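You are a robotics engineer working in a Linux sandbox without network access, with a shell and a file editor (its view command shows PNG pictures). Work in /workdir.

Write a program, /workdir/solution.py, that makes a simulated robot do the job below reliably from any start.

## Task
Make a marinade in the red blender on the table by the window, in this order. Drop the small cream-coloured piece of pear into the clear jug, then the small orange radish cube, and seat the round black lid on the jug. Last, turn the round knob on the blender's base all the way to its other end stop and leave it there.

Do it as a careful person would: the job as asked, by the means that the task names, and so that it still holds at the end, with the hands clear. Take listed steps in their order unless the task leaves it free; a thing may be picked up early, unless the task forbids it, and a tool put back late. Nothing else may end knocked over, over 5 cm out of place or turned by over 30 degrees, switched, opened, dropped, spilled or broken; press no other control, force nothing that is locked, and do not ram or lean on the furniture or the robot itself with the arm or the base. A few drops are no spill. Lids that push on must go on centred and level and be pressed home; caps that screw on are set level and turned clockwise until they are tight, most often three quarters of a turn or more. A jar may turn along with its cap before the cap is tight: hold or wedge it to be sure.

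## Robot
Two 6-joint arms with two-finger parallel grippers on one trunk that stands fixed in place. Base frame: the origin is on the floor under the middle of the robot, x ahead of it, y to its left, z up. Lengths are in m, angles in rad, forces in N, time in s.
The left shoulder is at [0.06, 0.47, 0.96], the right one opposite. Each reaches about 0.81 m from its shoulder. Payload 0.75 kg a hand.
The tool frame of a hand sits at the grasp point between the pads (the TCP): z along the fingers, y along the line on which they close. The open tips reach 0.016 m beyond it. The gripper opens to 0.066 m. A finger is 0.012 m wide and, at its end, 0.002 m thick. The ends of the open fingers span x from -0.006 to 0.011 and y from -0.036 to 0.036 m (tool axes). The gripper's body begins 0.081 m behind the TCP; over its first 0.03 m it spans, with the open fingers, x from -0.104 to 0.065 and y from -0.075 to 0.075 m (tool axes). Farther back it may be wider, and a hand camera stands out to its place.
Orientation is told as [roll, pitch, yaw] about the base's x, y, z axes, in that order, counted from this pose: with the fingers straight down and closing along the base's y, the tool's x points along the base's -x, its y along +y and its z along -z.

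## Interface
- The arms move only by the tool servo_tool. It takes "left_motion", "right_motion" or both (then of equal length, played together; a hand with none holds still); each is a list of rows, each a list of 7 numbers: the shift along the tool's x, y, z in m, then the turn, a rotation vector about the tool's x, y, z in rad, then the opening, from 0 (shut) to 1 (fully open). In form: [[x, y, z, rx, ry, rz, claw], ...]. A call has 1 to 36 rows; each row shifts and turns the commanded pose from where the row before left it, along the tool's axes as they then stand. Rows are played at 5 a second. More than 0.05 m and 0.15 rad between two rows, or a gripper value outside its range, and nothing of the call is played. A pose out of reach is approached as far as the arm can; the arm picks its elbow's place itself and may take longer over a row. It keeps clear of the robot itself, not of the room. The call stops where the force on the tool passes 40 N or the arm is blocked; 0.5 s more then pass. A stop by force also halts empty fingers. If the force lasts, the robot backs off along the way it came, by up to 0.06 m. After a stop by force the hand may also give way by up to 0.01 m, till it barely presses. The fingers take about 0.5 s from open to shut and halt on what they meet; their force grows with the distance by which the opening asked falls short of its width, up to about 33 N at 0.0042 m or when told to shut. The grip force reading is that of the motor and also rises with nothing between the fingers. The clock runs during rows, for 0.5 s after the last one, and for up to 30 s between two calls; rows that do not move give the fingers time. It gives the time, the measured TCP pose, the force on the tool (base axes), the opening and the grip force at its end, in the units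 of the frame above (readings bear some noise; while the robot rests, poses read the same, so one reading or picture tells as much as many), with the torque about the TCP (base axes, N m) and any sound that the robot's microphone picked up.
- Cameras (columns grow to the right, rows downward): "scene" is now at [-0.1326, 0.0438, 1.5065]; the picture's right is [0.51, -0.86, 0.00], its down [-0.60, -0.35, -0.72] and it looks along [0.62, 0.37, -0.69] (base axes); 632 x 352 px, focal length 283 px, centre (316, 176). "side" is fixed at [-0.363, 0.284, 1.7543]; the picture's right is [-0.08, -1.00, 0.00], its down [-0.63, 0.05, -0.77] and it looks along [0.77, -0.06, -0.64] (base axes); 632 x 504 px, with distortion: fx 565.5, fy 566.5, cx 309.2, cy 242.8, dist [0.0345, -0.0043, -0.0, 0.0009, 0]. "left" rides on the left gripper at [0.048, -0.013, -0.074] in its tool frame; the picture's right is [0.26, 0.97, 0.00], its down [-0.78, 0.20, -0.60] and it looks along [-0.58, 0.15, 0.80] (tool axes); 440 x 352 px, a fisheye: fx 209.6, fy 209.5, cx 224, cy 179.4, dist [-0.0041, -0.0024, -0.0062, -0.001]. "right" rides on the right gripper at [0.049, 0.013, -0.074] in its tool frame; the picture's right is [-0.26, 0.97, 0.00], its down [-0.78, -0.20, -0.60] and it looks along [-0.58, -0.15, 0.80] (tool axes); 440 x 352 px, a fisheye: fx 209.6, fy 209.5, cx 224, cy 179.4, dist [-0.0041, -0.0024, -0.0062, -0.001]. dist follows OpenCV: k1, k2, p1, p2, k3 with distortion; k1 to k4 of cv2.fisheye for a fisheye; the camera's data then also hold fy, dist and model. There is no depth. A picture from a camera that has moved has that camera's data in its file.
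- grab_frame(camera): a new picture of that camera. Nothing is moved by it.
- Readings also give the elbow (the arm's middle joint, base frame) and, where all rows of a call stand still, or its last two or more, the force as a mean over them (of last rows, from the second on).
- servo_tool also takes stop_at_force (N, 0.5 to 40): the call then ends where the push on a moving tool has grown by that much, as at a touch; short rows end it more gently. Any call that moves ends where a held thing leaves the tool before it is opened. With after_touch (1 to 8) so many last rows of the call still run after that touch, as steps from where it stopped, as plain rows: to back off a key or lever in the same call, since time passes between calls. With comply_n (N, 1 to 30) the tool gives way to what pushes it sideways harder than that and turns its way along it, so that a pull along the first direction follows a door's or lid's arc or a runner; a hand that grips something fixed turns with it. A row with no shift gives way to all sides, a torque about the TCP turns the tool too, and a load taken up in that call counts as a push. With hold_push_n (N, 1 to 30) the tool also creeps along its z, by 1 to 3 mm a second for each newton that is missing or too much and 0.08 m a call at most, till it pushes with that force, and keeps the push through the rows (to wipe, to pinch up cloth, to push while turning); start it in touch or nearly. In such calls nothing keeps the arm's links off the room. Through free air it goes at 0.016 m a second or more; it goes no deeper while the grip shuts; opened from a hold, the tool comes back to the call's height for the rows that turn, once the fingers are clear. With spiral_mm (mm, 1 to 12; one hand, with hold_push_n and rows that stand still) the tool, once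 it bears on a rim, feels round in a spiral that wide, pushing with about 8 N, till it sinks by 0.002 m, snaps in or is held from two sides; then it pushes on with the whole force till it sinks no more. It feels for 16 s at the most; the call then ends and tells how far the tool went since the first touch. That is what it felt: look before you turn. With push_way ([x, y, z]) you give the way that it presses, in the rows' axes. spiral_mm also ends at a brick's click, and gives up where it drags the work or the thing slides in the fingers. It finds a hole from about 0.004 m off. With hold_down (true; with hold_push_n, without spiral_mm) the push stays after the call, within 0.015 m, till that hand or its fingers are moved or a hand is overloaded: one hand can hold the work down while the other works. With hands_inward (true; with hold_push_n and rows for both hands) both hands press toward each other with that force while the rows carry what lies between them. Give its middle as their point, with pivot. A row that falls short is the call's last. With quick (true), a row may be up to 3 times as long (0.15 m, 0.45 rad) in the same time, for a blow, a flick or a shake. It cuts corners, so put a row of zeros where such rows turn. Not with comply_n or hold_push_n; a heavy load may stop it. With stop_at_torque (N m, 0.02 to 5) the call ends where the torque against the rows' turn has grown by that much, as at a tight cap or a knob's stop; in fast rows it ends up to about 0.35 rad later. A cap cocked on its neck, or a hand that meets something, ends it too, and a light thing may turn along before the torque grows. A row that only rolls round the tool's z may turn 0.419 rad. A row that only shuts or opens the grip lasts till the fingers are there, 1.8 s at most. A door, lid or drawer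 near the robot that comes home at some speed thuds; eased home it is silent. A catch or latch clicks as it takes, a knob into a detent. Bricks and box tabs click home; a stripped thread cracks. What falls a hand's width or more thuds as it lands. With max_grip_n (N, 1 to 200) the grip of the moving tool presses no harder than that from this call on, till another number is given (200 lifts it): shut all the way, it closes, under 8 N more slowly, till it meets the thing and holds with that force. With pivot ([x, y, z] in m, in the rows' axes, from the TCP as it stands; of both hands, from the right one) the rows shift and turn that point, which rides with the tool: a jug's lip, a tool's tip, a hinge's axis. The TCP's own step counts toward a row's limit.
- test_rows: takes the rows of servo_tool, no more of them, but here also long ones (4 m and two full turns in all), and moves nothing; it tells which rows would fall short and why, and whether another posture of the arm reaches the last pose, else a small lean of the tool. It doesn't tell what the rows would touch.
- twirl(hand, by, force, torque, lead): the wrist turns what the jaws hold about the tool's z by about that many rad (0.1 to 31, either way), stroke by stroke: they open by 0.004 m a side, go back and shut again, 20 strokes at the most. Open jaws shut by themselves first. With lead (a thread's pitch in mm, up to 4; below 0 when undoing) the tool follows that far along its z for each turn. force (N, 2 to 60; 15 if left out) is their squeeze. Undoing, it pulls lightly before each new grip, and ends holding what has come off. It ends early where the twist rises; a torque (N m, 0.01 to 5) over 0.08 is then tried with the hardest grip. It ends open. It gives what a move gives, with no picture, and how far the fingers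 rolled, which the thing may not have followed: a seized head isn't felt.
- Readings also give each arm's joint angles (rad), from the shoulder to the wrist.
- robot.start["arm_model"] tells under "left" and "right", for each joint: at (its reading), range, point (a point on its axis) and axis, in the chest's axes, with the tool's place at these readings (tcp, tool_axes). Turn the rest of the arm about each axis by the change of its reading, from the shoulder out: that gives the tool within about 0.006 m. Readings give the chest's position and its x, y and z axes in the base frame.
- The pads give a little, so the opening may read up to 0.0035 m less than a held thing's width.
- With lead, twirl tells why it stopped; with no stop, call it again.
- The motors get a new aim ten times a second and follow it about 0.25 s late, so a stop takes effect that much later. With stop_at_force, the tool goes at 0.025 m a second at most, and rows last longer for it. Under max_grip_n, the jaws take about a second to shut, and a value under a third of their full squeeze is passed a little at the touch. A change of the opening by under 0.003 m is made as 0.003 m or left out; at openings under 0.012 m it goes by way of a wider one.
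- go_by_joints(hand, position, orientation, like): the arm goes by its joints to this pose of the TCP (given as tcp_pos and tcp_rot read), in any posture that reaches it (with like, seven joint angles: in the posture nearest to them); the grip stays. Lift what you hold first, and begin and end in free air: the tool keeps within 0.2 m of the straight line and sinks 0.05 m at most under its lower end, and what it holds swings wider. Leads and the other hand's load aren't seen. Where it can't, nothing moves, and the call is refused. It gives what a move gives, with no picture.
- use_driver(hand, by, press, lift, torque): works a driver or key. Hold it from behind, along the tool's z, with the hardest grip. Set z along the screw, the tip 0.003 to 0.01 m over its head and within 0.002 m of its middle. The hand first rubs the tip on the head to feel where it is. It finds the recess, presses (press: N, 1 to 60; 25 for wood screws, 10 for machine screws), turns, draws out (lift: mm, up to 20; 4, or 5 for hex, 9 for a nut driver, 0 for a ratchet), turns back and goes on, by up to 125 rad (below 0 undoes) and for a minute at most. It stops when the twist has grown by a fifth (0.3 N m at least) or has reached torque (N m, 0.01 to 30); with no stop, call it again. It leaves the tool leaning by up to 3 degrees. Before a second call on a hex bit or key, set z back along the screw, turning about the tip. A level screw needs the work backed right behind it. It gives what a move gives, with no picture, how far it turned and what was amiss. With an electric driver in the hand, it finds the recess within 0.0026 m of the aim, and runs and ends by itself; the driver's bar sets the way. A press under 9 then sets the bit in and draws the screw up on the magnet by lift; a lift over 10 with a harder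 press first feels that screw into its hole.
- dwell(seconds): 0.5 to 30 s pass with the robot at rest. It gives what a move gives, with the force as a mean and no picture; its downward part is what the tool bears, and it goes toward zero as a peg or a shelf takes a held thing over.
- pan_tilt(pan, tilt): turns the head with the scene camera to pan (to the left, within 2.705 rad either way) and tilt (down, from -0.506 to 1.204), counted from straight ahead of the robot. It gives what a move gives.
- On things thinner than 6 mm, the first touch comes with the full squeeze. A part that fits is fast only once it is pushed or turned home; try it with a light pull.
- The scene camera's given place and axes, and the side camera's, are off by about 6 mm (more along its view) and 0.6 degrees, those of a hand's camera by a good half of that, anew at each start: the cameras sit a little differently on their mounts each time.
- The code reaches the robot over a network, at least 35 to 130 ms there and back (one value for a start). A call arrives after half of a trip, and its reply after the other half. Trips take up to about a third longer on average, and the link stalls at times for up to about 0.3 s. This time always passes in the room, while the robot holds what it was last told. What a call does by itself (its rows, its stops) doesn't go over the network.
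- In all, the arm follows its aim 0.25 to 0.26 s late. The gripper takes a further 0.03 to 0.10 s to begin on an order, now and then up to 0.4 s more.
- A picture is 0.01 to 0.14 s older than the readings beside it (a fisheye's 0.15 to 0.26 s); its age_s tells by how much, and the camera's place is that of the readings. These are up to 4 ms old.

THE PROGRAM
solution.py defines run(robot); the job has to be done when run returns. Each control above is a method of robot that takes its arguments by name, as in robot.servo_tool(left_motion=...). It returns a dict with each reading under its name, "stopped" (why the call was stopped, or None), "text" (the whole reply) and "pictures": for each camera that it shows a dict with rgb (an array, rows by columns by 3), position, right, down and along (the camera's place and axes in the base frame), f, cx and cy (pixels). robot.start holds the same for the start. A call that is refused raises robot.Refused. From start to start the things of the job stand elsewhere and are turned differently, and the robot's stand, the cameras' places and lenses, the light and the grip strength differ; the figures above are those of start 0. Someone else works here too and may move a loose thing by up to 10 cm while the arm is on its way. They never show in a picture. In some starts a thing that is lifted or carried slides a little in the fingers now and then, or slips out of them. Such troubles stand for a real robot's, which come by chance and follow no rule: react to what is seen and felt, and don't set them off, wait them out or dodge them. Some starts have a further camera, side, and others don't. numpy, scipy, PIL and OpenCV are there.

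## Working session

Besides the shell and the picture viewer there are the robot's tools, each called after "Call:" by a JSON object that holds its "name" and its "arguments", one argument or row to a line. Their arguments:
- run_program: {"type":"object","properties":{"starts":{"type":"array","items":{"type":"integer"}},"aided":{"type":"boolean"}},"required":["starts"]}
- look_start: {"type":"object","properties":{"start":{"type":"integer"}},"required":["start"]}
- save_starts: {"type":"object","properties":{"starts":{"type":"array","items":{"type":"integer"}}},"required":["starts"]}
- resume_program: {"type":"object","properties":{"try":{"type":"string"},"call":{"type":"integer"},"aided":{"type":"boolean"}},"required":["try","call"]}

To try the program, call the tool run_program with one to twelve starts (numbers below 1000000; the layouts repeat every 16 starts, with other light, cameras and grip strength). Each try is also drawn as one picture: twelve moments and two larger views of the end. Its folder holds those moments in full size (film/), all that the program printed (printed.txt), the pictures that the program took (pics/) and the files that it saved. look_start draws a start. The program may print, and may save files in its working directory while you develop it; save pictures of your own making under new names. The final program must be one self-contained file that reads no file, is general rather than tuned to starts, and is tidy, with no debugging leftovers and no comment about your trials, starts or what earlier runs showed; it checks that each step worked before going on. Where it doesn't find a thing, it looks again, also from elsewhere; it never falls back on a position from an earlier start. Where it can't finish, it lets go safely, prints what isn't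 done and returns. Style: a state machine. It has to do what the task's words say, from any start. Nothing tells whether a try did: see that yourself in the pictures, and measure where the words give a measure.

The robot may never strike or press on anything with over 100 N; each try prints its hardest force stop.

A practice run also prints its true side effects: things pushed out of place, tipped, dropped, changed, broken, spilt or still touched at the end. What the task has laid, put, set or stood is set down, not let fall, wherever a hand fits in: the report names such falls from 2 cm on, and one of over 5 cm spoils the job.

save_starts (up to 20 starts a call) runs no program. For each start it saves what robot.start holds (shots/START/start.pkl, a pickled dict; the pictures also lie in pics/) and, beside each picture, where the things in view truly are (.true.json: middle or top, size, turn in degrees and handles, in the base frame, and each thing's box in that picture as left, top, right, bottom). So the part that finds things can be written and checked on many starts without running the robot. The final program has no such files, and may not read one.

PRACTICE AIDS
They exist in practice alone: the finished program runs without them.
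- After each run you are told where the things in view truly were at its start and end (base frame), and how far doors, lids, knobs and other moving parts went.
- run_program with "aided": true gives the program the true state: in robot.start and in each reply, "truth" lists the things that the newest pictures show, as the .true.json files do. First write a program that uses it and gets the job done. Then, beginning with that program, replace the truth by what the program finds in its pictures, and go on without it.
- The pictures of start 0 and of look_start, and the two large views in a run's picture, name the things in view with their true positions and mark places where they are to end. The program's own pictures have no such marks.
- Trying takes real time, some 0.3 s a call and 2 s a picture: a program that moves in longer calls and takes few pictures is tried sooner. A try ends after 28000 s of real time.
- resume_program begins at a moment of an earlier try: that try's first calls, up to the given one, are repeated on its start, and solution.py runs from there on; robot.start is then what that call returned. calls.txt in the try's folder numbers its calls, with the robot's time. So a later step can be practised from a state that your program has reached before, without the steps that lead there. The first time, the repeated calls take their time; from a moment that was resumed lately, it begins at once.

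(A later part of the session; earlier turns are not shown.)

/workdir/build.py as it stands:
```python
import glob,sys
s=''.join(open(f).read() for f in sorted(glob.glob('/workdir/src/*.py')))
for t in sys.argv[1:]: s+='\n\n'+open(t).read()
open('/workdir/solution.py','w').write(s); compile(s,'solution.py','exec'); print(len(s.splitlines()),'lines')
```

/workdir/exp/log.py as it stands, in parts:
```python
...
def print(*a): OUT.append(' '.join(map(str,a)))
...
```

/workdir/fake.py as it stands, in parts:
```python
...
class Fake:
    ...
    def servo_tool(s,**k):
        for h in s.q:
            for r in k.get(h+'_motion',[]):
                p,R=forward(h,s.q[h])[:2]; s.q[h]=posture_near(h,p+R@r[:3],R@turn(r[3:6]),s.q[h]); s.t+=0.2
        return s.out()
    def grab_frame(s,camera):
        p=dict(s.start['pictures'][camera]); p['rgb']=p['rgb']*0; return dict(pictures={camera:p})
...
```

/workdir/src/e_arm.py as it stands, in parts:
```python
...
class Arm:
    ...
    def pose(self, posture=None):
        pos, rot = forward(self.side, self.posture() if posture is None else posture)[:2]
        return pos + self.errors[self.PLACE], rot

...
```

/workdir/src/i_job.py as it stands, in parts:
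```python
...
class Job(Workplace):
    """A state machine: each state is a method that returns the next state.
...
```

View /workdir/pics/m.jpg

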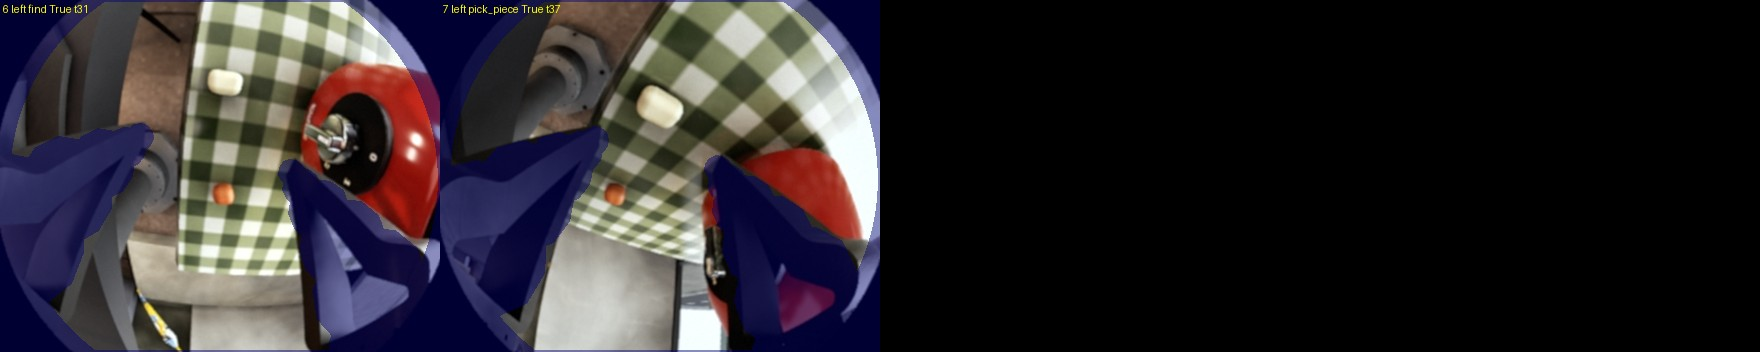

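View /workdir/runs/027_start44/film.png

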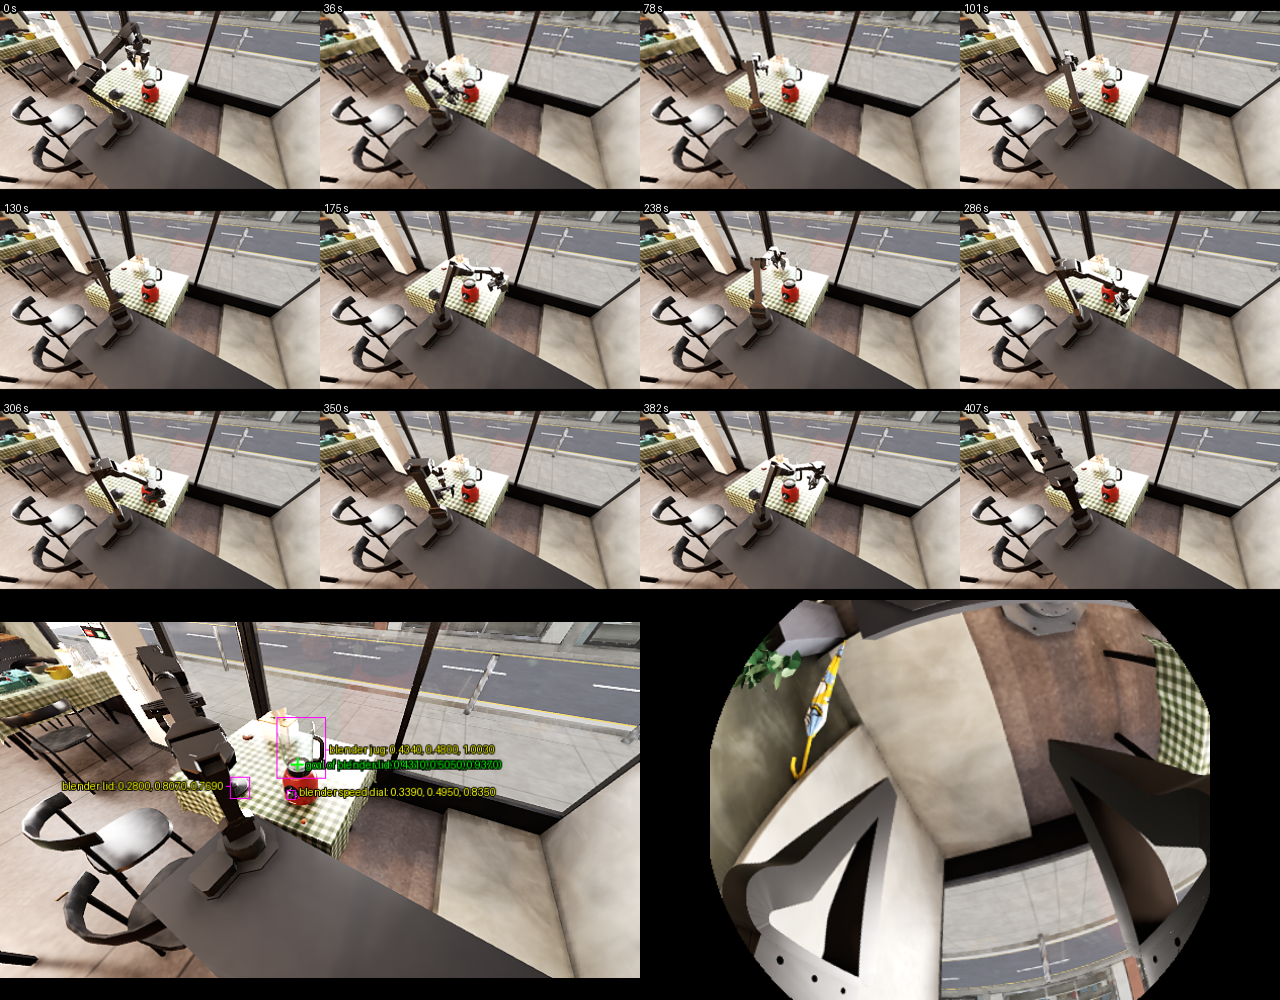

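```bash
cd /workdir && ls runs/027_start44/pics | head -70 | tr '\n' ' '
```

```text
000_left.json 000_left.png 000_right.json 000_right.png 000_scene.json 000_scene.png 000_side.json 000_side.png 001_scene.json 001_scene.png 002_scene.json 002_scene.png 007_left.json 007_left.png 012_left.json 012_left.png 018_left.json 018_left.png 019_scene.json 019_scene.png 024_left.json 024_left.png 029_left.json 029_left.png 042_scene.json 042_scene.png 045_left.json 045_left.png 046_scene.json 046_scene.png 050_left.json 050_left.png 051_scene.json 051_scene.png 054_left.json 054_left.png 055_scene.json 055_scene.png 061_left.json 061_left.png 062_scene.json 062_scene.png 069_left.json 069_left.png 070_scene.json 070_scene.png 075_left.json 075_left.png 076_scene.json 076_scene.png 081_left.json 081_left.png 082_scene.json 082_scene.png 085_left.json 085_left.png 086_scene.json 086_scene.png 090_left.json 090_left.png 091_scene.json 091_scene.png 094_left.json 094_left.png 095_scene.json 095_scene.png 099_left.json 099_left.png 100_scene.json 100_scene.png # Notes (dev only)
```

```bash
cd /workdir && cat > solution.py <<'E'
import numpy as np
def run(robot):
    s=robot.start
    print(s['text'][:1500])
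    for c in ('left','scene'):
        r=robot.grab_frame(camera=c)
        print([(t.get('name'),t.get('middle') or t.get('top')) for t in r.get('truth',[])] if isinstance(r.get('truth'),list) else r.get('truth'))
E
```

```text
(no output)
```

Call:
{"name": "resume_program", "arguments": {
  "try": "027_start44",
  "call": 29,
  "aided": true
}}

```text
start 44: the program ran to its end; ended at 51 s after 2 calls; force stops 0; side effects: none; picture: runs/028_start44/film.png
truly, at the start (base frame, m): pear piece middle [0.265, 0.507, 0.759], turned 8.0 degrees; blender jug middle [0.434, 0.48, 1.003], turned -84.0 degrees; radish cube middle [0.292, 0.398, 0.76], turned -161.0 degrees; blender lid middle [0.28, 0.807, 0.769], turned 28.0 degrees; blender speed dial middle [0.339, 0.495, 0.835], turned to 0.0 degrees (shut 0.0, open 120.0); blender middle [0.431, 0.505, 0.825], turned -84.0 degrees
truly, at the end (base frame, m): pear piece middle [-0.143, 0.116, 0.061], turned 147.0 degrees; blender jug middle [0.434, 0.48, 1.003], turned -84.0 degrees; radish cube middle [0.292, 0.398, 0.76], turned -161.0 degrees; blender lid middle [0.28, 0.807, 0.769], turned 28.0 degrees; blender speed dial middle [0.339, 0.495, 0.835], turned to 0.0 degrees (shut 0.0, open 120.0); blender middle [0.431, 0.505, 0.825], turned -84.0 degrees
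truly, parts that move: blender speed dial turns from 0 (shut) to 120 (open) degrees: 0 at the start, 0 to 0 on the way, 0 at the end
time: 50.5
left_tcp_pos: [0.294, 0.6442, 1.0674]
left_tcp_rot: [0.04, -0.309, -0.672]
left_force: [0.5, -0.7, 1.6]
left_ft_torque: [-0.15, 0.28, -0.03]
left_grip_width: 0.0101
left_grip_force: 0.0
left_joint angles: [-0.848, -0.279, 0.0, 1.876, 0.305, 1.492, -1.529]
left_elbow: [0.043, 0.4511, 1.265]
right_tcp_pos: [0.3, -0.4703, 1.158]
right_tcp_rot: [-0.002, 0.007, -0.002]
right_force: [-2.0, -1.2, -0.3]
right_ft_torque: [0.08, 0.0, 0.07]
right_grip_width: 0.0659
right_grip_force: 0.0
right_joint angles: [0.0, -0.337, 0.0, 1.587, -0.002, 1.901, 0.0]
right_elbow: [0.0171, -0.4701, 1.263]
left joints allow a turn about the tool's z of: [1.396, -4.538]
chest position: [0.0001, 0.0002, 0.96]
chest axes: [[1.0, 0.0, 0.0], [0.0, 1.0, 0.0], [0.0, 0.0, 1.0]]
head pan, tilt: [0.553, 0.829]
heard: thud, thud, thud
stopped in row 13 (left hand): the held thing left the tool; the commanded pose is now the measured one
[('pear piece', None), ('blender jug', None), ('radish cube', None), ('blender lid', None), ('blender speed dial', None), ('blender', None)]
[('pear piece', None), ('blender jug', None), ('radish cube', None), ('blender lid', None), ('blender speed dial', None), ('blender', None)]
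```

Call:
{"name": "resume_program", "arguments": {
  "try": "027_start44",
  "call": 28,
  "aided": true
}}

```text
start 44: the program ran to its end; ended at 46 s after 2 calls; force stops 0; side effects: pear is still touched; picture: runs/029_start44/film.png
truly, at the start (base frame, m): pear piece middle [0.265, 0.507, 0.759], turned 8.0 degrees; blender jug middle [0.434, 0.48, 1.003], turned -84.0 degrees; radish cube middle [0.292, 0.398, 0.76], turned -161.0 degrees; blender lid middle [0.28, 0.807, 0.769], turned 28.0 degrees; blender speed dial middle [0.339, 0.495, 0.835], turned to 0.0 degrees (shut 0.0, open 120.0); blender middle [0.431, 0.505, 0.825], turned -84.0 degrees
truly, at the end (base frame, m): pear piece middle [0.26, 0.525, 0.816], turned 15.0 degrees; blender jug middle [0.434, 0.48, 1.003], turned -84.0 degrees; radish cube middle [0.292, 0.398, 0.76], turned -161.0 degrees; blender lid middle [0.28, 0.807, 0.769], turned 28.0 degrees; blender speed dial middle [0.339, 0.495, 0.835], turned to 0.0 degrees (shut 0.0, open 120.0); blender middle [0.431, 0.505, 0.825], turned -84.0 degrees
truly, parts that move: blender speed dial turns from 0 (shut) to 120 (open) degrees: 0 at the start, 0 to 0 on the way, 0 at the end
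time: 45.8
left_tcp_pos: [0.2584, 0.5251, 0.8304]
left_tcp_rot: [0.023, -0.237, -1.131]
left_force: [1.2, -2.1, -12.9]
left_ft_torque: [0.23, -0.29, 0.15]
left_grip_width: 0.0313
left_grip_force: 4.0
left_joint angles: [-0.501, -0.131, 0.0, 2.634, 0.389, 0.668, -1.941]
left_elbow: [0.078, 0.4801, 1.265]
right_tcp_pos: [0.3, -0.4703, 1.158]
right_tcp_rot: [-0.002, 0.007, -0.002]
right_force: [-2.0, -1.1, -0.3]
right_ft_torque: [0.08, 0.0, 0.07]
right_grip_width: 0.0659
right_grip_force: 0.0
right_joint angles: [0.0, -0.337, 0.0, 1.587, -0.002, 1.901, 0.0]
right_elbow: [0.0171, -0.4701, 1.263]
left joints allow a turn about the tool's z of: [1.047, -4.887]
chest position: [0.0001, 0.0002, 0.96]
chest axes: [[1.0, 0.0, 0.0], [0.0, 1.0, 0.0], [0.0, 0.0, 1.0]]
head pan, tilt: [0.553, 0.829]
[('pear piece', None), ('blender jug', None), ('radish cube', None), ('blender lid', None), ('blender speed dial', None), ('blender', None)]
[('pear piece', None), ('blender jug', None), ('radish cube', None), ('blender lid', None), ('blender speed dial', None), ('blender', None)]
```

```bash
cd /workdir && cat > exp/firm.py <<'E'
Job.PIECE_FORCE=15
def _end(self):
    print('The end at',self.arm.pose()[0],self.arm.reply['time'],self.arm.width,self.arm.reply['left_grip_force']); return None
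_end.__name__='end'
Job.drop_piece=_end; Job.recover=_end
E
python3 build.py exp/log.py exp/firm.py; cat src/a_base.py src/d_kin.py
```

```text
1932 lines
"""Make a marinade: pear, then radish into the blender's jug, lid on, knob to its far stop.

The checks of the tablecloth are the common ruler. Every picture is registered to them, which
tells where the camera truly is, and through the hand cameras also where the hands truly are.
The job itself is the state machine in class Job at the end of the file.
"""
import copy
import itertools
from collections import Counter, namedtuple

import cv2
import numpy as np
from scipy.optimize import least_squares
from scipy.sparse.csgraph import dijkstra
from scipy.spatial.transform import Rotation

# ---------------------------------------------------------------------------------------------
# What the things are like (m, rad). Profiles are (radius, height above the thing's foot).
# ---------------------------------------------------------------------------------------------
TABLE_Z = 0.75
CHECK = 0.04697
BASE_PROFILE = np.array([(0.08, 0.002), (0.0815, 0.006), (0.0845, 0.012), (0.0845, 0.025), (0.0835, 0.04), (0.082, 0.06),
                         (0.0804, 0.08), (0.0789, 0.1), (0.0745, 0.115), (0.0675, 0.13), (0.058, 0.142)])
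JUG_PROFILE = np.array([(0.051, 0.18), (0.062, 0.215), (0.068, 0.355)])
LID_PROFILE = np.array([(0.062, 0.0), (0.072, 0.012), (0.072, 0.024), (0.025, 0.039)])
PIECE_SIZE = {"pear": np.array([0.03, 0.022, 0.018]), "radish": np.array([0.022, 0.022, 0.02])}
UP = np.array([0.0, 0.0, 1.0])
KNOB_GRIP = 0.0245 * UP

Match = namedtuple("Match", "score centre yaw")
Plan = namedtuple("Plan", "cost arm path poses tag")


def likeliest(match):
    return -match.score


# ---------------------------------------------------------------------------------------------
# Small geometry
# ---------------------------------------------------------------------------------------------
def turn(vector):
    return Rotation.from_rotvec(vector).as_matrix()


def turn_of(matrix):
    return Rotation.from_matrix(matrix).as_rotvec()


def wrap(angle):
    return (angle + np.pi) % (2 * np.pi) - np.pi


def norm(v):
    return np.linalg.norm(v, axis=-1)


def unit(v):
    return v / (norm(v)[..., None] + 1e-12)


def heading(angle):
    return np.stack([np.cos(angle), np.sin(angle), np.zeros_like(angle)], -1)


def bearing(v):
    return np.arctan2(v[..., 1], v[..., 0])


def at_height(point, z):
    return np.array([point[0], point[1], z])


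def apart(a, b):
    return float(np.hypot(a[0] - b[0], a[1] - b[1]))


def circle(axis, count):
    """Points on the unit circle round an axis, counter-clockwise as seen from its tip."""
    first = unit(np.cross(axis, UP if abs(axis[2]) < 0.9 else (0.0, -1.0, 0.0)))
    angles = np.arange(count)[:, None] * 2 * np.pi / count
    return np.cos(angles) * first + np.sin(angles) * np.cross(axis, first)


def rings(profile, count=72):
    """Points on a solid of revolution that stands on the origin."""
    around = heading(np.arange(count) * 2 * np.pi / count)
    return np.concatenate([radius * around + height * UP for radius, height in profile])


# ---------------------------------------------------------------------------------------------
# Pictures
# ---------------------------------------------------------------------------------------------
class View:
    """A picture with the place and lens of its camera."""

    def __init__(self, picture):
        self.rgb = np.asarray(picture["rgb"]).astype(np.float32)
        self.pos = np.array(picture["position"], float)
        axes = np.array([picture["right"], picture["down"], picture["along"]], float).T
        self.rot = Rotation.from_matrix(axes).as_matrix()
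        self.focal = np.array([picture["f"], picture.get("fy", picture["f"])], float)
        self.centre = np.array([picture["cx"], picture["cy"]], float) - 0.5
        self.fisheye = picture.get("model") == "fisheye"
        self.dist = np.array(picture.get("dist", np.zeros(4)), float)
        self.open = np.zeros(self.rgb.shape[:2], np.float32)
        self.open[2:-2, 2:-2] = 1
        if self.fisheye:
            rows, columns = np.indices(self.open.shape)
            self.open *= np.hypot(columns - self.centre[0], rows - self.centre[1]) < 1.02 * self.focal[0]
        self.registered = False

    def placed(self, pos, rot):
        other = copy.copy(self)
        other.pos, other.rot, other.open = pos, rot, self.open.copy()
        return other

    def _stretch(self, square):
        k = self.dist
        if self.fisheye:
            return 1 + square * (k[0] + square * (k[1] + square * (k[2] + square * k[3])))
        return 1 + square * (k[0] + square * k[1])

    def project(self, points):
        local = (np.asarray(points, float) - self.pos) @ self.rot
        side = norm(local[..., :2]) + 1e-12
        angle = np.minimum(np.arctan2(side, local[..., 2]), 1.5 if self.fisheye else 1.1)
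        radius = angle if self.fisheye else np.tan(angle)
        return local[..., :2] * (radius * self._stretch(radius ** 2) / side)[..., None] * self.focal + self.centre

    def rays(self, pixels):
        flat = (np.asarray(pixels, float) - self.centre) / self.focal
        seen = norm(flat) + 1e-12
        radius = seen
        for _ in range(10):
            radius = seen / self._stretch(np.minimum(radius, 1.5) ** 2)
        angle = radius if self.fisheye else np.arctan(radius)
        local = np.concatenate([flat * (np.sin(angle) / seen)[..., None], np.cos(angle)[..., None]], -1)
        return local @ self.rot.T

    def on_level(self, pixels, z):
        rays = self.rays(pixels)
        return self.pos + rays * ((z - self.pos[2]) / np.minimum(rays[..., 2], -1e-3))[..., None]

    def pixel_size(self, points):
        return norm(np.asarray(points) - self.pos) / self.focal[0]

    def shows(self, points):
        return sample(self.open, self.project(points).reshape(1, -1, 2))[0] > 0.99

    def hide(self, points, grow=0):
        """Leaves what lies within the outline of these points out of all measurements."""
        hull = cv2.convexHull(np.round(self.project(points)).astype(np.int32))
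        cv2.fillConvexPoly(self.open, hull, 0)
        if grow:
            cv2.polylines(self.open, [hull], True, 0, 2 * grow)

    def hide_balls(self, centres, radii):
        """Leaves what these balls cover out of all measurements."""
        for centre, radius in zip(centres, radii):
            ahead = unit(centre - self.pos)
            if ahead @ self.rot[:, 2] > 0.3 and norm(centre - self.pos) > 1.5 * radius:
                self.hide(centre + radius * circle(ahead, 12))


def sample(image, pixels):
    pixels = pixels.astype(np.float32)
    return cv2.remap(image, pixels[..., 0], pixels[..., 1], cv2.INTER_LINEAR)


def smooth(image, sigma):
    return cv2.GaussianBlur(image.astype(np.float32), (0, 0), sigma)


# ---------------------------------------------------------------------------------------------
# Kinematics. A posture is (waist, shoulder, elbow, forearm roll, wrist pitch, wrist roll).
# ---------------------------------------------------------------------------------------------
SHOULDER = {"left": np.array([0.06, 0.47, 0.96]), "right": np.array([0.06, -0.47, 0.96])}
UPPER_ARM, FOREARM, HAND, CRANK = 0.3059, 0.30, 0.1997, 0.1961
LOWEST = np.array([-2.0, -1.5, 0.38, -2.9, -1.72, -2.9])
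HIGHEST = np.array([2.0, 1.17, 2.98, 2.9, 2.08, 2.9])
STRAIGHT = 0.15     # under this pitch the wrist counts as straight
FINGERS_DOWN = np.diag([-1.0, 1.0, -1.0])
FLANGE = np.array([[0.0, 0.0, 1.0], [0.0, 1.0, 0.0], [-1.0, 0.0, 0.0]])
FULL_OPENING = 0.066


def about(axis, angle):
    angle = np.asarray(angle, float)
    a, b = (axis + 1) % 3, (axis + 2) % 3
    matrix = np.zeros(angle.shape + (3, 3))
    matrix[..., axis, axis] = 1
    matrix[..., a, a] = matrix[..., b, b] = np.cos(angle)
    matrix[..., b, a] = np.sin(angle)
    matrix[..., a, b] = -np.sin(angle)
    return matrix


def aimed(yaw, tilt):
    """The tool's axes with the fingers raised by tilt from straight down toward yaw."""
    return about(2, yaw) @ about(1, -tilt) @ FINGERS_DOWN


def forward(side, q):
    """The TCP, the tool's axes, the elbow and the wrist of one posture or of many."""
    q = np.moveaxis(np.asarray(q, float), -1, 0)
    waist = about(2, q[0])
    forearm = waist @ about(1, q[1] + q[2] - np.pi / 2)
    elbow = SHOULDER[side] + UPPER_ARM * (waist @ about(1, q[1] + CRANK))[..., 2]
    wrist = elbow + FOREARM * forearm[..., 0]
    rot = forearm @ about(0, q[3]) @ about(1, q[4]) @ about(0, q[5]) @ FLANGE
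    return wrist + HAND * rot[..., 2], rot, elbow, wrist


def postures(side, pos, rot):
    """The postures within the joints' ranges that give this pose."""
    wrist = pos - HAND * rot[:, 2] - SHOULDER[side]
    cosine = (wrist @ wrist - UPPER_ARM ** 2 - FOREARM ** 2) / (2 * UPPER_ARM * FOREARM)
    if abs(cosine) > 1:
        return []
    bend = np.arccos(cosine)
    lean = np.arctan2(norm(wrist[:2]), wrist[2]) - np.arctan2(FOREARM * np.sin(bend), UPPER_ARM + FOREARM * cosine)
    arm = [bearing(wrist), lean - CRANK, bend + CRANK]
    rest = (about(2, arm[0]) @ about(1, arm[1] + arm[2] - np.pi / 2)).T @ rot @ FLANGE.T
    found = [np.array(arm + [np.arctan2(s * rest[1, 0], -s * rest[2, 0]), s * np.arccos(np.clip(rest[0, 0], -1, 1)),
                             np.arctan2(s * rest[0, 1], s * rest[0, 2])]) for s in (1, -1)]
    return [q for q in found if within_range(q)]


def within_range(q):
    return bool(np.all(q >= LOWEST) and np.all(q <= HIGHEST))


def jacobian(side, q):
    """How the tool turns and shifts with each joint."""
    pos, rot = forward(side, np.vstack([q, q + 1e-5 * np.eye(6)]))[:2]
    return np.vstack([turn_of(rot[1:] @ rot[0].T).T, (pos[1:] - pos[0]).T]) / 1e-5


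def posture_near(side, pos, rot, q):
    """The posture next to q for this pose; near a straight wrist the turn gives way, not the place."""
    weight = np.array([1, 1, 1, 10, 10, 10])
    start = q = np.array(q, float)
    for _ in range(8):
        now, axes = forward(side, q)[:2]
        slope = jacobian(side, q) * weight[:, None]
        miss = np.concatenate([turn_of(rot @ axes.T), pos - now]) * weight
        step = np.linalg.solve(slope.T @ slope + 0.002 * np.eye(6), slope.T @ miss - 0.002 * (q - start))
        q = q + step * min(1.0, 0.5 / (np.abs(step).max() + 1e-9))
        if np.abs(step).max() < 1e-4:
            break
    return q


def spread_along(path, steps, shares):
    """The postures at these shares of a path's length, given the lengths of its steps."""
    length = np.append(0, np.cumsum(steps + 1e-9))
    return np.stack([np.interp(shares * length[-1], length, joint) for joint in path.T], -1)


def between(first, last):
    """A path between two postures. The two rolls pause while the wrist is straight, as rows can't tell them apart there."""
    change = last - first
    enter, leave = np.sort(np.clip((np.array([-STRAIGHT, STRAIGHT]) - first[4]) / (change[4] or 1e-9), 0, 1))
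    shares = np.repeat([[0.0], [enter], [leave], [1.0]], 6, 1)
    if leave - enter < 0.8:
        shares[1:3, [3, 5]] = enter / (1 - leave + enter)
    corners = first + shares * change
    steps = np.abs(np.diff(corners, axis=0)).max(1)
    return spread_along(corners, steps, np.linspace(0, 1, 2 + int(steps.sum() / 0.05)))


def through(stops):
    return np.concatenate([[stops[0]]] + [between(a, b)[1:] for a, b in zip(stops, stops[1:])])


def steerable(path):
    """Whether the forearm hardly rolls where the wrist is straight."""
    return np.abs(np.diff(path[:, 3])) @ (np.abs(path[1:, 4]) < 0.7 * STRAIGHT) < 0.2


def paced(side, path, pace):
    """Postures along a path, one for each row, that start and end gently; pace is in m a row."""
    pos, rot = forward(side, path)[:2]
    swing = norm(turn_of(rot[1:] @ rot[:-1].transpose(0, 2, 1)))
    steps = np.max([norm(np.diff(pos, axis=0)), 0.25 * swing, 0.25 * np.abs(np.diff(path, axis=0)).max(1)], 0)
    count = int(steps.sum() / pace) + 3
    speed = np.minimum(1, np.minimum(np.arange(1, count + 1) / 2.5, np.arange(count, 0, -1) / 3.5))
    return spread_along(path, steps, np.cumsum(speed) / speed.sum())


# ---------------------------------------------------------------------------------------------
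# The robot's body as a set of balls (x, y, z, radius)
# ---------------------------------------------------------------------------------------------
FINGER_BALLS = np.array([(0.003, 0.001, 0.011, 0.006), (0.003, 0.003, 0.001, 0.008), (0.003, 0.007, -0.012, 0.012),
                         (0.003, 0.012, -0.028, 0.016), (0.003, 0.017, -0.046, 0.02), (0.002, 0.022, -0.066, 0.022)])
HAND_BALLS = np.array(
    [(0.0, y, -0.1, 0.03) for y in (-0.058, -0.029, 0.029, 0.058)]
    + [(0.0, 0.0, z, 0.038) for z in (-0.115, -0.145, -0.175)]
    + [(-0.05, 0.0, -0.115, 0.024), (-0.088, 0.0, -0.104, 0.032), (-0.092, 0.0, -0.125, 0.03),
       (0.035, 0.0, -0.098, 0.022), (0.05, 0.013, -0.084, 0.017), (0.05, -0.013, -0.084, 0.017)])
FINGERS = np.s_[:2 * len(FINGER_BALLS)]
LINK_RADII = np.array([0.045, 0.058, 0.058, 0.045, 0.04, 0.04, 0.04, 0.048, 0.045, 0.045, 0.045])


def tool_balls(opening):
    finger = FINGER_BALLS + (0, opening / 2, 0, 0)
    return np.concatenate([finger, finger * (1, -1, 1, 1), HAND_BALLS])


def body_balls(side, path, balls):
    """The centres and radii of these balls on the tool, then of the arm's links, along a path."""
    pos, rot, elbow, wrist = forward(side, path)
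    on_tool = pos[:, None] + np.einsum("nij,kj->nki", rot, balls[:, :3])
    forearm = wrist[:, None] + np.linspace(0, 1, 8)[:, None] * (elbow - wrist)[:, None]
    upper_arm = elbow[:, None] + np.linspace(0.2, 0.6, 3)[:, None] * (SHOULDER[side] - elbow)[:, None]
    return np.concatenate([on_tool, forearm, upper_arm], 1), np.concatenate([balls[:, 3], LINK_RADII])
```

Call:
{"name": "run_program", "arguments": {
  "starts": [44],
  "aided": true
}}

```text
start 44: the program ran to its end; ended at 55 s after 32 calls; force stops 0; side effects: pear is still touched; picture: runs/030_start44/film.png
truly, at the start (base frame, m): pear piece middle [0.265, 0.507, 0.759], turned 8.0 degrees; blender jug middle [0.434, 0.48, 1.003], turned -84.0 degrees; radish cube middle [0.292, 0.398, 0.76], turned -161.0 degrees; blender lid middle [0.28, 0.807, 0.769], turned 28.0 degrees; blender speed dial middle [0.339, 0.495, 0.835], turned to 0.0 degrees (shut 0.0, open 120.0); blender middle [0.431, 0.505, 0.825], turned -84.0 degrees
truly, at the end (base frame, m): pear piece middle [0.433, 0.505, 1.136], turned 102.0 degrees; blender jug middle [0.434, 0.48, 1.003], turned -84.0 degrees; radish cube middle [0.292, 0.398, 0.76], turned -161.0 degrees; blender lid middle [0.28, 0.807, 0.769], turned 28.0 degrees; blender speed dial middle [0.339, 0.495, 0.835], turned to 0.0 degrees (shut 0.0, open 120.0); blender middle [0.431, 0.505, 0.825], turned -84.0 degrees
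truly, parts that move: blender speed dial turns from 0 (shut) to 120 (open) degrees: 0 at the start, 0 to 0 on the way, 0 at the end; blender drive turns from 0 (shut) to 180 (open) degrees: 0 at the start, 0 to 0 on the way, 0 at the end
S f p c The
The end at [0.4355 0.5031 1.1493] 54.8 0.029 14.8
Not done: drop the pear into the jug; drop the radish into the jug; seat the lid on the jug; turn the knob to
```

```bash
cd /workdir && sed -i 's/PIECE_FORCE=15/PIECE_FORCE=5/' exp/firm.py && python3 build.py exp/log.py exp/firm.py
```

```text
1932 lines
```

Call:
{"name": "run_program", "arguments": {
  "starts": [44],
  "aided": true
}}

```text
start 44: the program ran to its end; ended at 53 s after 30 calls; force stops 0; side effects: pear is still touched; picture: runs/031_start44/film.png
truly, at the start (base frame, m): pear piece middle [0.265, 0.507, 0.759], turned 8.0 degrees; blender jug middle [0.434, 0.48, 1.003], turned -84.0 degrees; radish cube middle [0.292, 0.398, 0.76], turned -161.0 degrees; blender lid middle [0.28, 0.807, 0.769], turned 28.0 degrees; blender speed dial middle [0.339, 0.495, 0.835], turned to 0.0 degrees (shut 0.0, open 120.0); blender middle [0.431, 0.505, 0.825], turned -84.0 degrees
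truly, at the end (base frame, m): pear piece middle [0.436, 0.505, 1.132], turned 94.0 degrees; blender jug middle [0.434, 0.48, 1.003], turned -84.0 degrees; radish cube middle [0.292, 0.398, 0.76], turned -161.0 degrees; blender lid middle [0.28, 0.807, 0.769], turned 28.0 degrees; blender speed dial middle [0.339, 0.495, 0.835], turned to 0.0 degrees (shut 0.0, open 120.0); blender middle [0.431, 0.505, 0.825], turned -84.0 degrees
truly, parts that move: blender speed dial turns from 0 (shut) to 120 (open) degrees: 0 at the start, 0 to 0 on the way, 0 at the end; blender drive turns from 0 (shut) to 180 (open) degrees: 0 at the start, 0 to 0 on the way, 0 at the end
S f p c The
The end at [0.4363 0.5027 1.1489] 52.9 0.029 5.1
Not done: drop the pear into the jug; drop the radish into the jug; seat the lid on the jug; turn the knob to
```

```bash
cd /workdir && cat runs/030_start44/log.txt runs/031_start44/log.txt | grep -v "^Not\|^cpu"; cat > solution.py <<'E'
import numpy as np
from scipy.spatial.transform import Rotation as R
def run(robot):
    s=robot.start
    def rot(s): return R.from_euler('xyz',s['left_tcp_rot']).as_matrix()@np.diag([-1,1,-1.])
    def tell(s):
        r=robot.grab_frame(camera='left')
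        t=[t for t in r['truth'] if t['name']=='pear piece']
        if t:
            t=t[0]; p=[v for k,v in t.items() if isinstance(v,list) and len(v)==3][0]
            print(s['time'],s['left_tcp_pos'],((np.array(p)-s['left_tcp_pos'])@rot(s)*1000).round(1),s['left_grip_width'],s['left_grip_force'],s['stopped'])
        else: print('none',s['stopped'])
    tell(s)
    for d in ([0,1,0],[0,-1,0],[0,1,0],[0,0,1],[0,0,-1],[0,0,1],[0,0,1],[0,0,-1],[0,0,1]):
        v=np.array(d)@rot(s)
        s=robot.servo_tool(left_motion=[list(v*k)+[0,0,0,0] for k in (0.012,0.024,0.03,0.026,0.017,0.009)])
        tell(s)
        if s['stopped']: break
E
```

```text
survey [pear] t0 v0 c0 None
find [pear] t24 v5 c15 left
   see pear at [268.2, 503.7] [(0.98, [-0.1, 0.7]), (0.98, [-0.1, 0.7])]
pick_piece [pear] t30 v7 c19 left
   see pear at [268.1, 504.4] [(1.06, [0.9, 0.8]), (1.02, [0.9, 0.8])]
   grip 0.029 tilt 15
carry_piece [pear] t45 v8 c28 left
The end at [0.4355 0.5031 1.1493] 54.8 0.029 14.8
survey [pear] t0 v0 c0 None
find [pear] t25 v5 c15 left
   see pear at [268.1, 505.1] [(0.98, [1.4, -0.5]), (0.98, [1.4, -0.5])]
pick_piece [pear] t30 v7 c19 left
   see pear at [269.5, 504.6] [(1.07, [-0.4, 0.6]), (1.05, [-0.4, 0.6]), (0.24, [91.5, 79.2])]
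   grip 0.0315 tilt 15
carry_piece [pear] t44 v8 c27 left
The end at [0.4363 0.5027 1.1489] 52.9 0.029 5.1
```

Call:
{"name": "resume_program", "arguments": {
  "try": "027_start44",
  "call": 28,
  "aided": true
}}

```text
start 44: the program ran to its end; ended at 62 s after 19 calls; force stops 0; side effects: pear is still touched; picture: runs/032_start44/film.png
truly, at the start (base frame, m): pear piece middle [0.265, 0.507, 0.759], turned 8.0 degrees; blender jug middle [0.434, 0.48, 1.003], turned -84.0 degrees; radish cube middle [0.292, 0.398, 0.76], turned -161.0 degrees; blender lid middle [0.28, 0.807, 0.769], turned 28.0 degrees; blender speed dial middle [0.339, 0.495, 0.835], turned to 0.0 degrees (shut 0.0, open 120.0); blender middle [0.431, 0.505, 0.825], turned -84.0 degrees
truly, at the end (base frame, m): pear piece middle [0.268, 0.649, 1.048], turned 15.0 degrees; blender jug middle [0.434, 0.48, 1.003], turned -84.0 degrees; radish cube middle [0.292, 0.398, 0.76], turned -161.0 degrees; blender lid middle [0.28, 0.807, 0.769], turned 28.0 degrees; blender speed dial middle [0.339, 0.495, 0.835], turned to 0.0 degrees (shut 0.0, open 120.0); blender middle [0.431, 0.505, 0.825], turned -84.0 degrees
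truly, parts that move: blender speed dial turns from 0 (shut) to 120 (open) degrees: 0 at the start, 0 to 0 on the way, 0 at the end
45.8 [0.2584, 0.5251, 0.8304] [ 2.6  1.1 14.2] 0.0313 4.0 None
47.6 [0.2599, 0.6439, 0.8349] [ 1.7  3.1 14. ] 0.0313 4.3 None
49.4 [0.261, 0.5296, 0.8324] [ 2.   1.2 14.4] 0.0313 3.4 None
51.2 [0.2616, 0.6431, 0.8359] [ 1.8  2.4 14. ] 0.0313 3.8 None
53.0 [0.2606, 0.6446, 0.9451] [ 0.5  2.1 13.5] 0.0313 3.2 None
54.8 [0.2637, 0.6511, 0.8392] [ 1.5  3.1 14.4] 0.0313 3.5 None
56.6 [0.2623, 0.6483, 0.945] [ 0.9  2.5 14.3] 0.0313 4.3 None
58.5 [0.2627, 0.647, 1.0626] [ 0.3  1.9 14. ] 0.0311 3.8 None
60.3 [0.2647, 0.6499, 0.9571] [ 1.2  1.9 14.3] 0.0311 3.4 None
62.1 [0.2653, 0.6509, 1.062] [ 0.8  1.4 14.3] 0.0311 3.9 None
```

```bash
cd /workdir && cat > exp/firm.py <<'E'
Job.PIECE_FORCE=200
def _end(self):
    print('The end'); return self.finish
_end.__name__='end'
Job.pick_lid=_end
E
python3 build.py exp/log.py exp/firm.py; for r in 019 020 022 027; do for d in runs/${r}_*; do echo -n "$(basename $d): "; grep -h "grip" $d/log.txt | head -2 | tr -s ' \n' ' '; echo; done; done | column -c 200
```

```text
1932 linesbash: column: command not found
```

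Call:
{"name": "run_program", "arguments": {
  "starts": [44],
  "aided": true
}}

```text
start 44: the program ran to its end; ended at 100 s after 63 calls; force stops 0; side effects: pear broken; picture: runs/033_start44/film.png
truly, at the start (base frame, m): pear piece middle [0.265, 0.507, 0.759], turned 8.0 degrees; blender jug middle [0.434, 0.48, 1.003], turned -84.0 degrees; radish cube middle [0.292, 0.398, 0.76], turned -161.0 degrees; blender lid middle [0.28, 0.807, 0.769], turned 28.0 degrees; blender speed dial middle [0.339, 0.495, 0.835], turned to 0.0 degrees (shut 0.0, open 120.0); blender middle [0.431, 0.505, 0.825], turned -84.0 degrees
truly, at the end (base frame, m): pear piece middle [0.399, 0.513, 0.936], turned 67.0 degrees; blender jug middle [0.434, 0.48, 1.003], turned -84.0 degrees; radish cube middle [0.466, 0.502, 0.937], turned -102.0 degrees; blender lid middle [0.28, 0.807, 0.769], turned 28.0 degrees; blender speed dial middle [0.339, 0.495, 0.835], turned to 0.0 degrees (shut 0.0, open 120.0)
truly, parts that move: blender speed dial turns from 0 (shut) to 120 (open) degrees: 0 at the start, 0 to 0 on the way, 0 at the end; blender drive turns from 0 (shut) to 180 (open) degrees: 0 at the start, 0 to 0 on the way, 0 at the end
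S f p c d f p c d f F
The end
Not done: seat the lid on the jug; turn the knob to its other end stop
```

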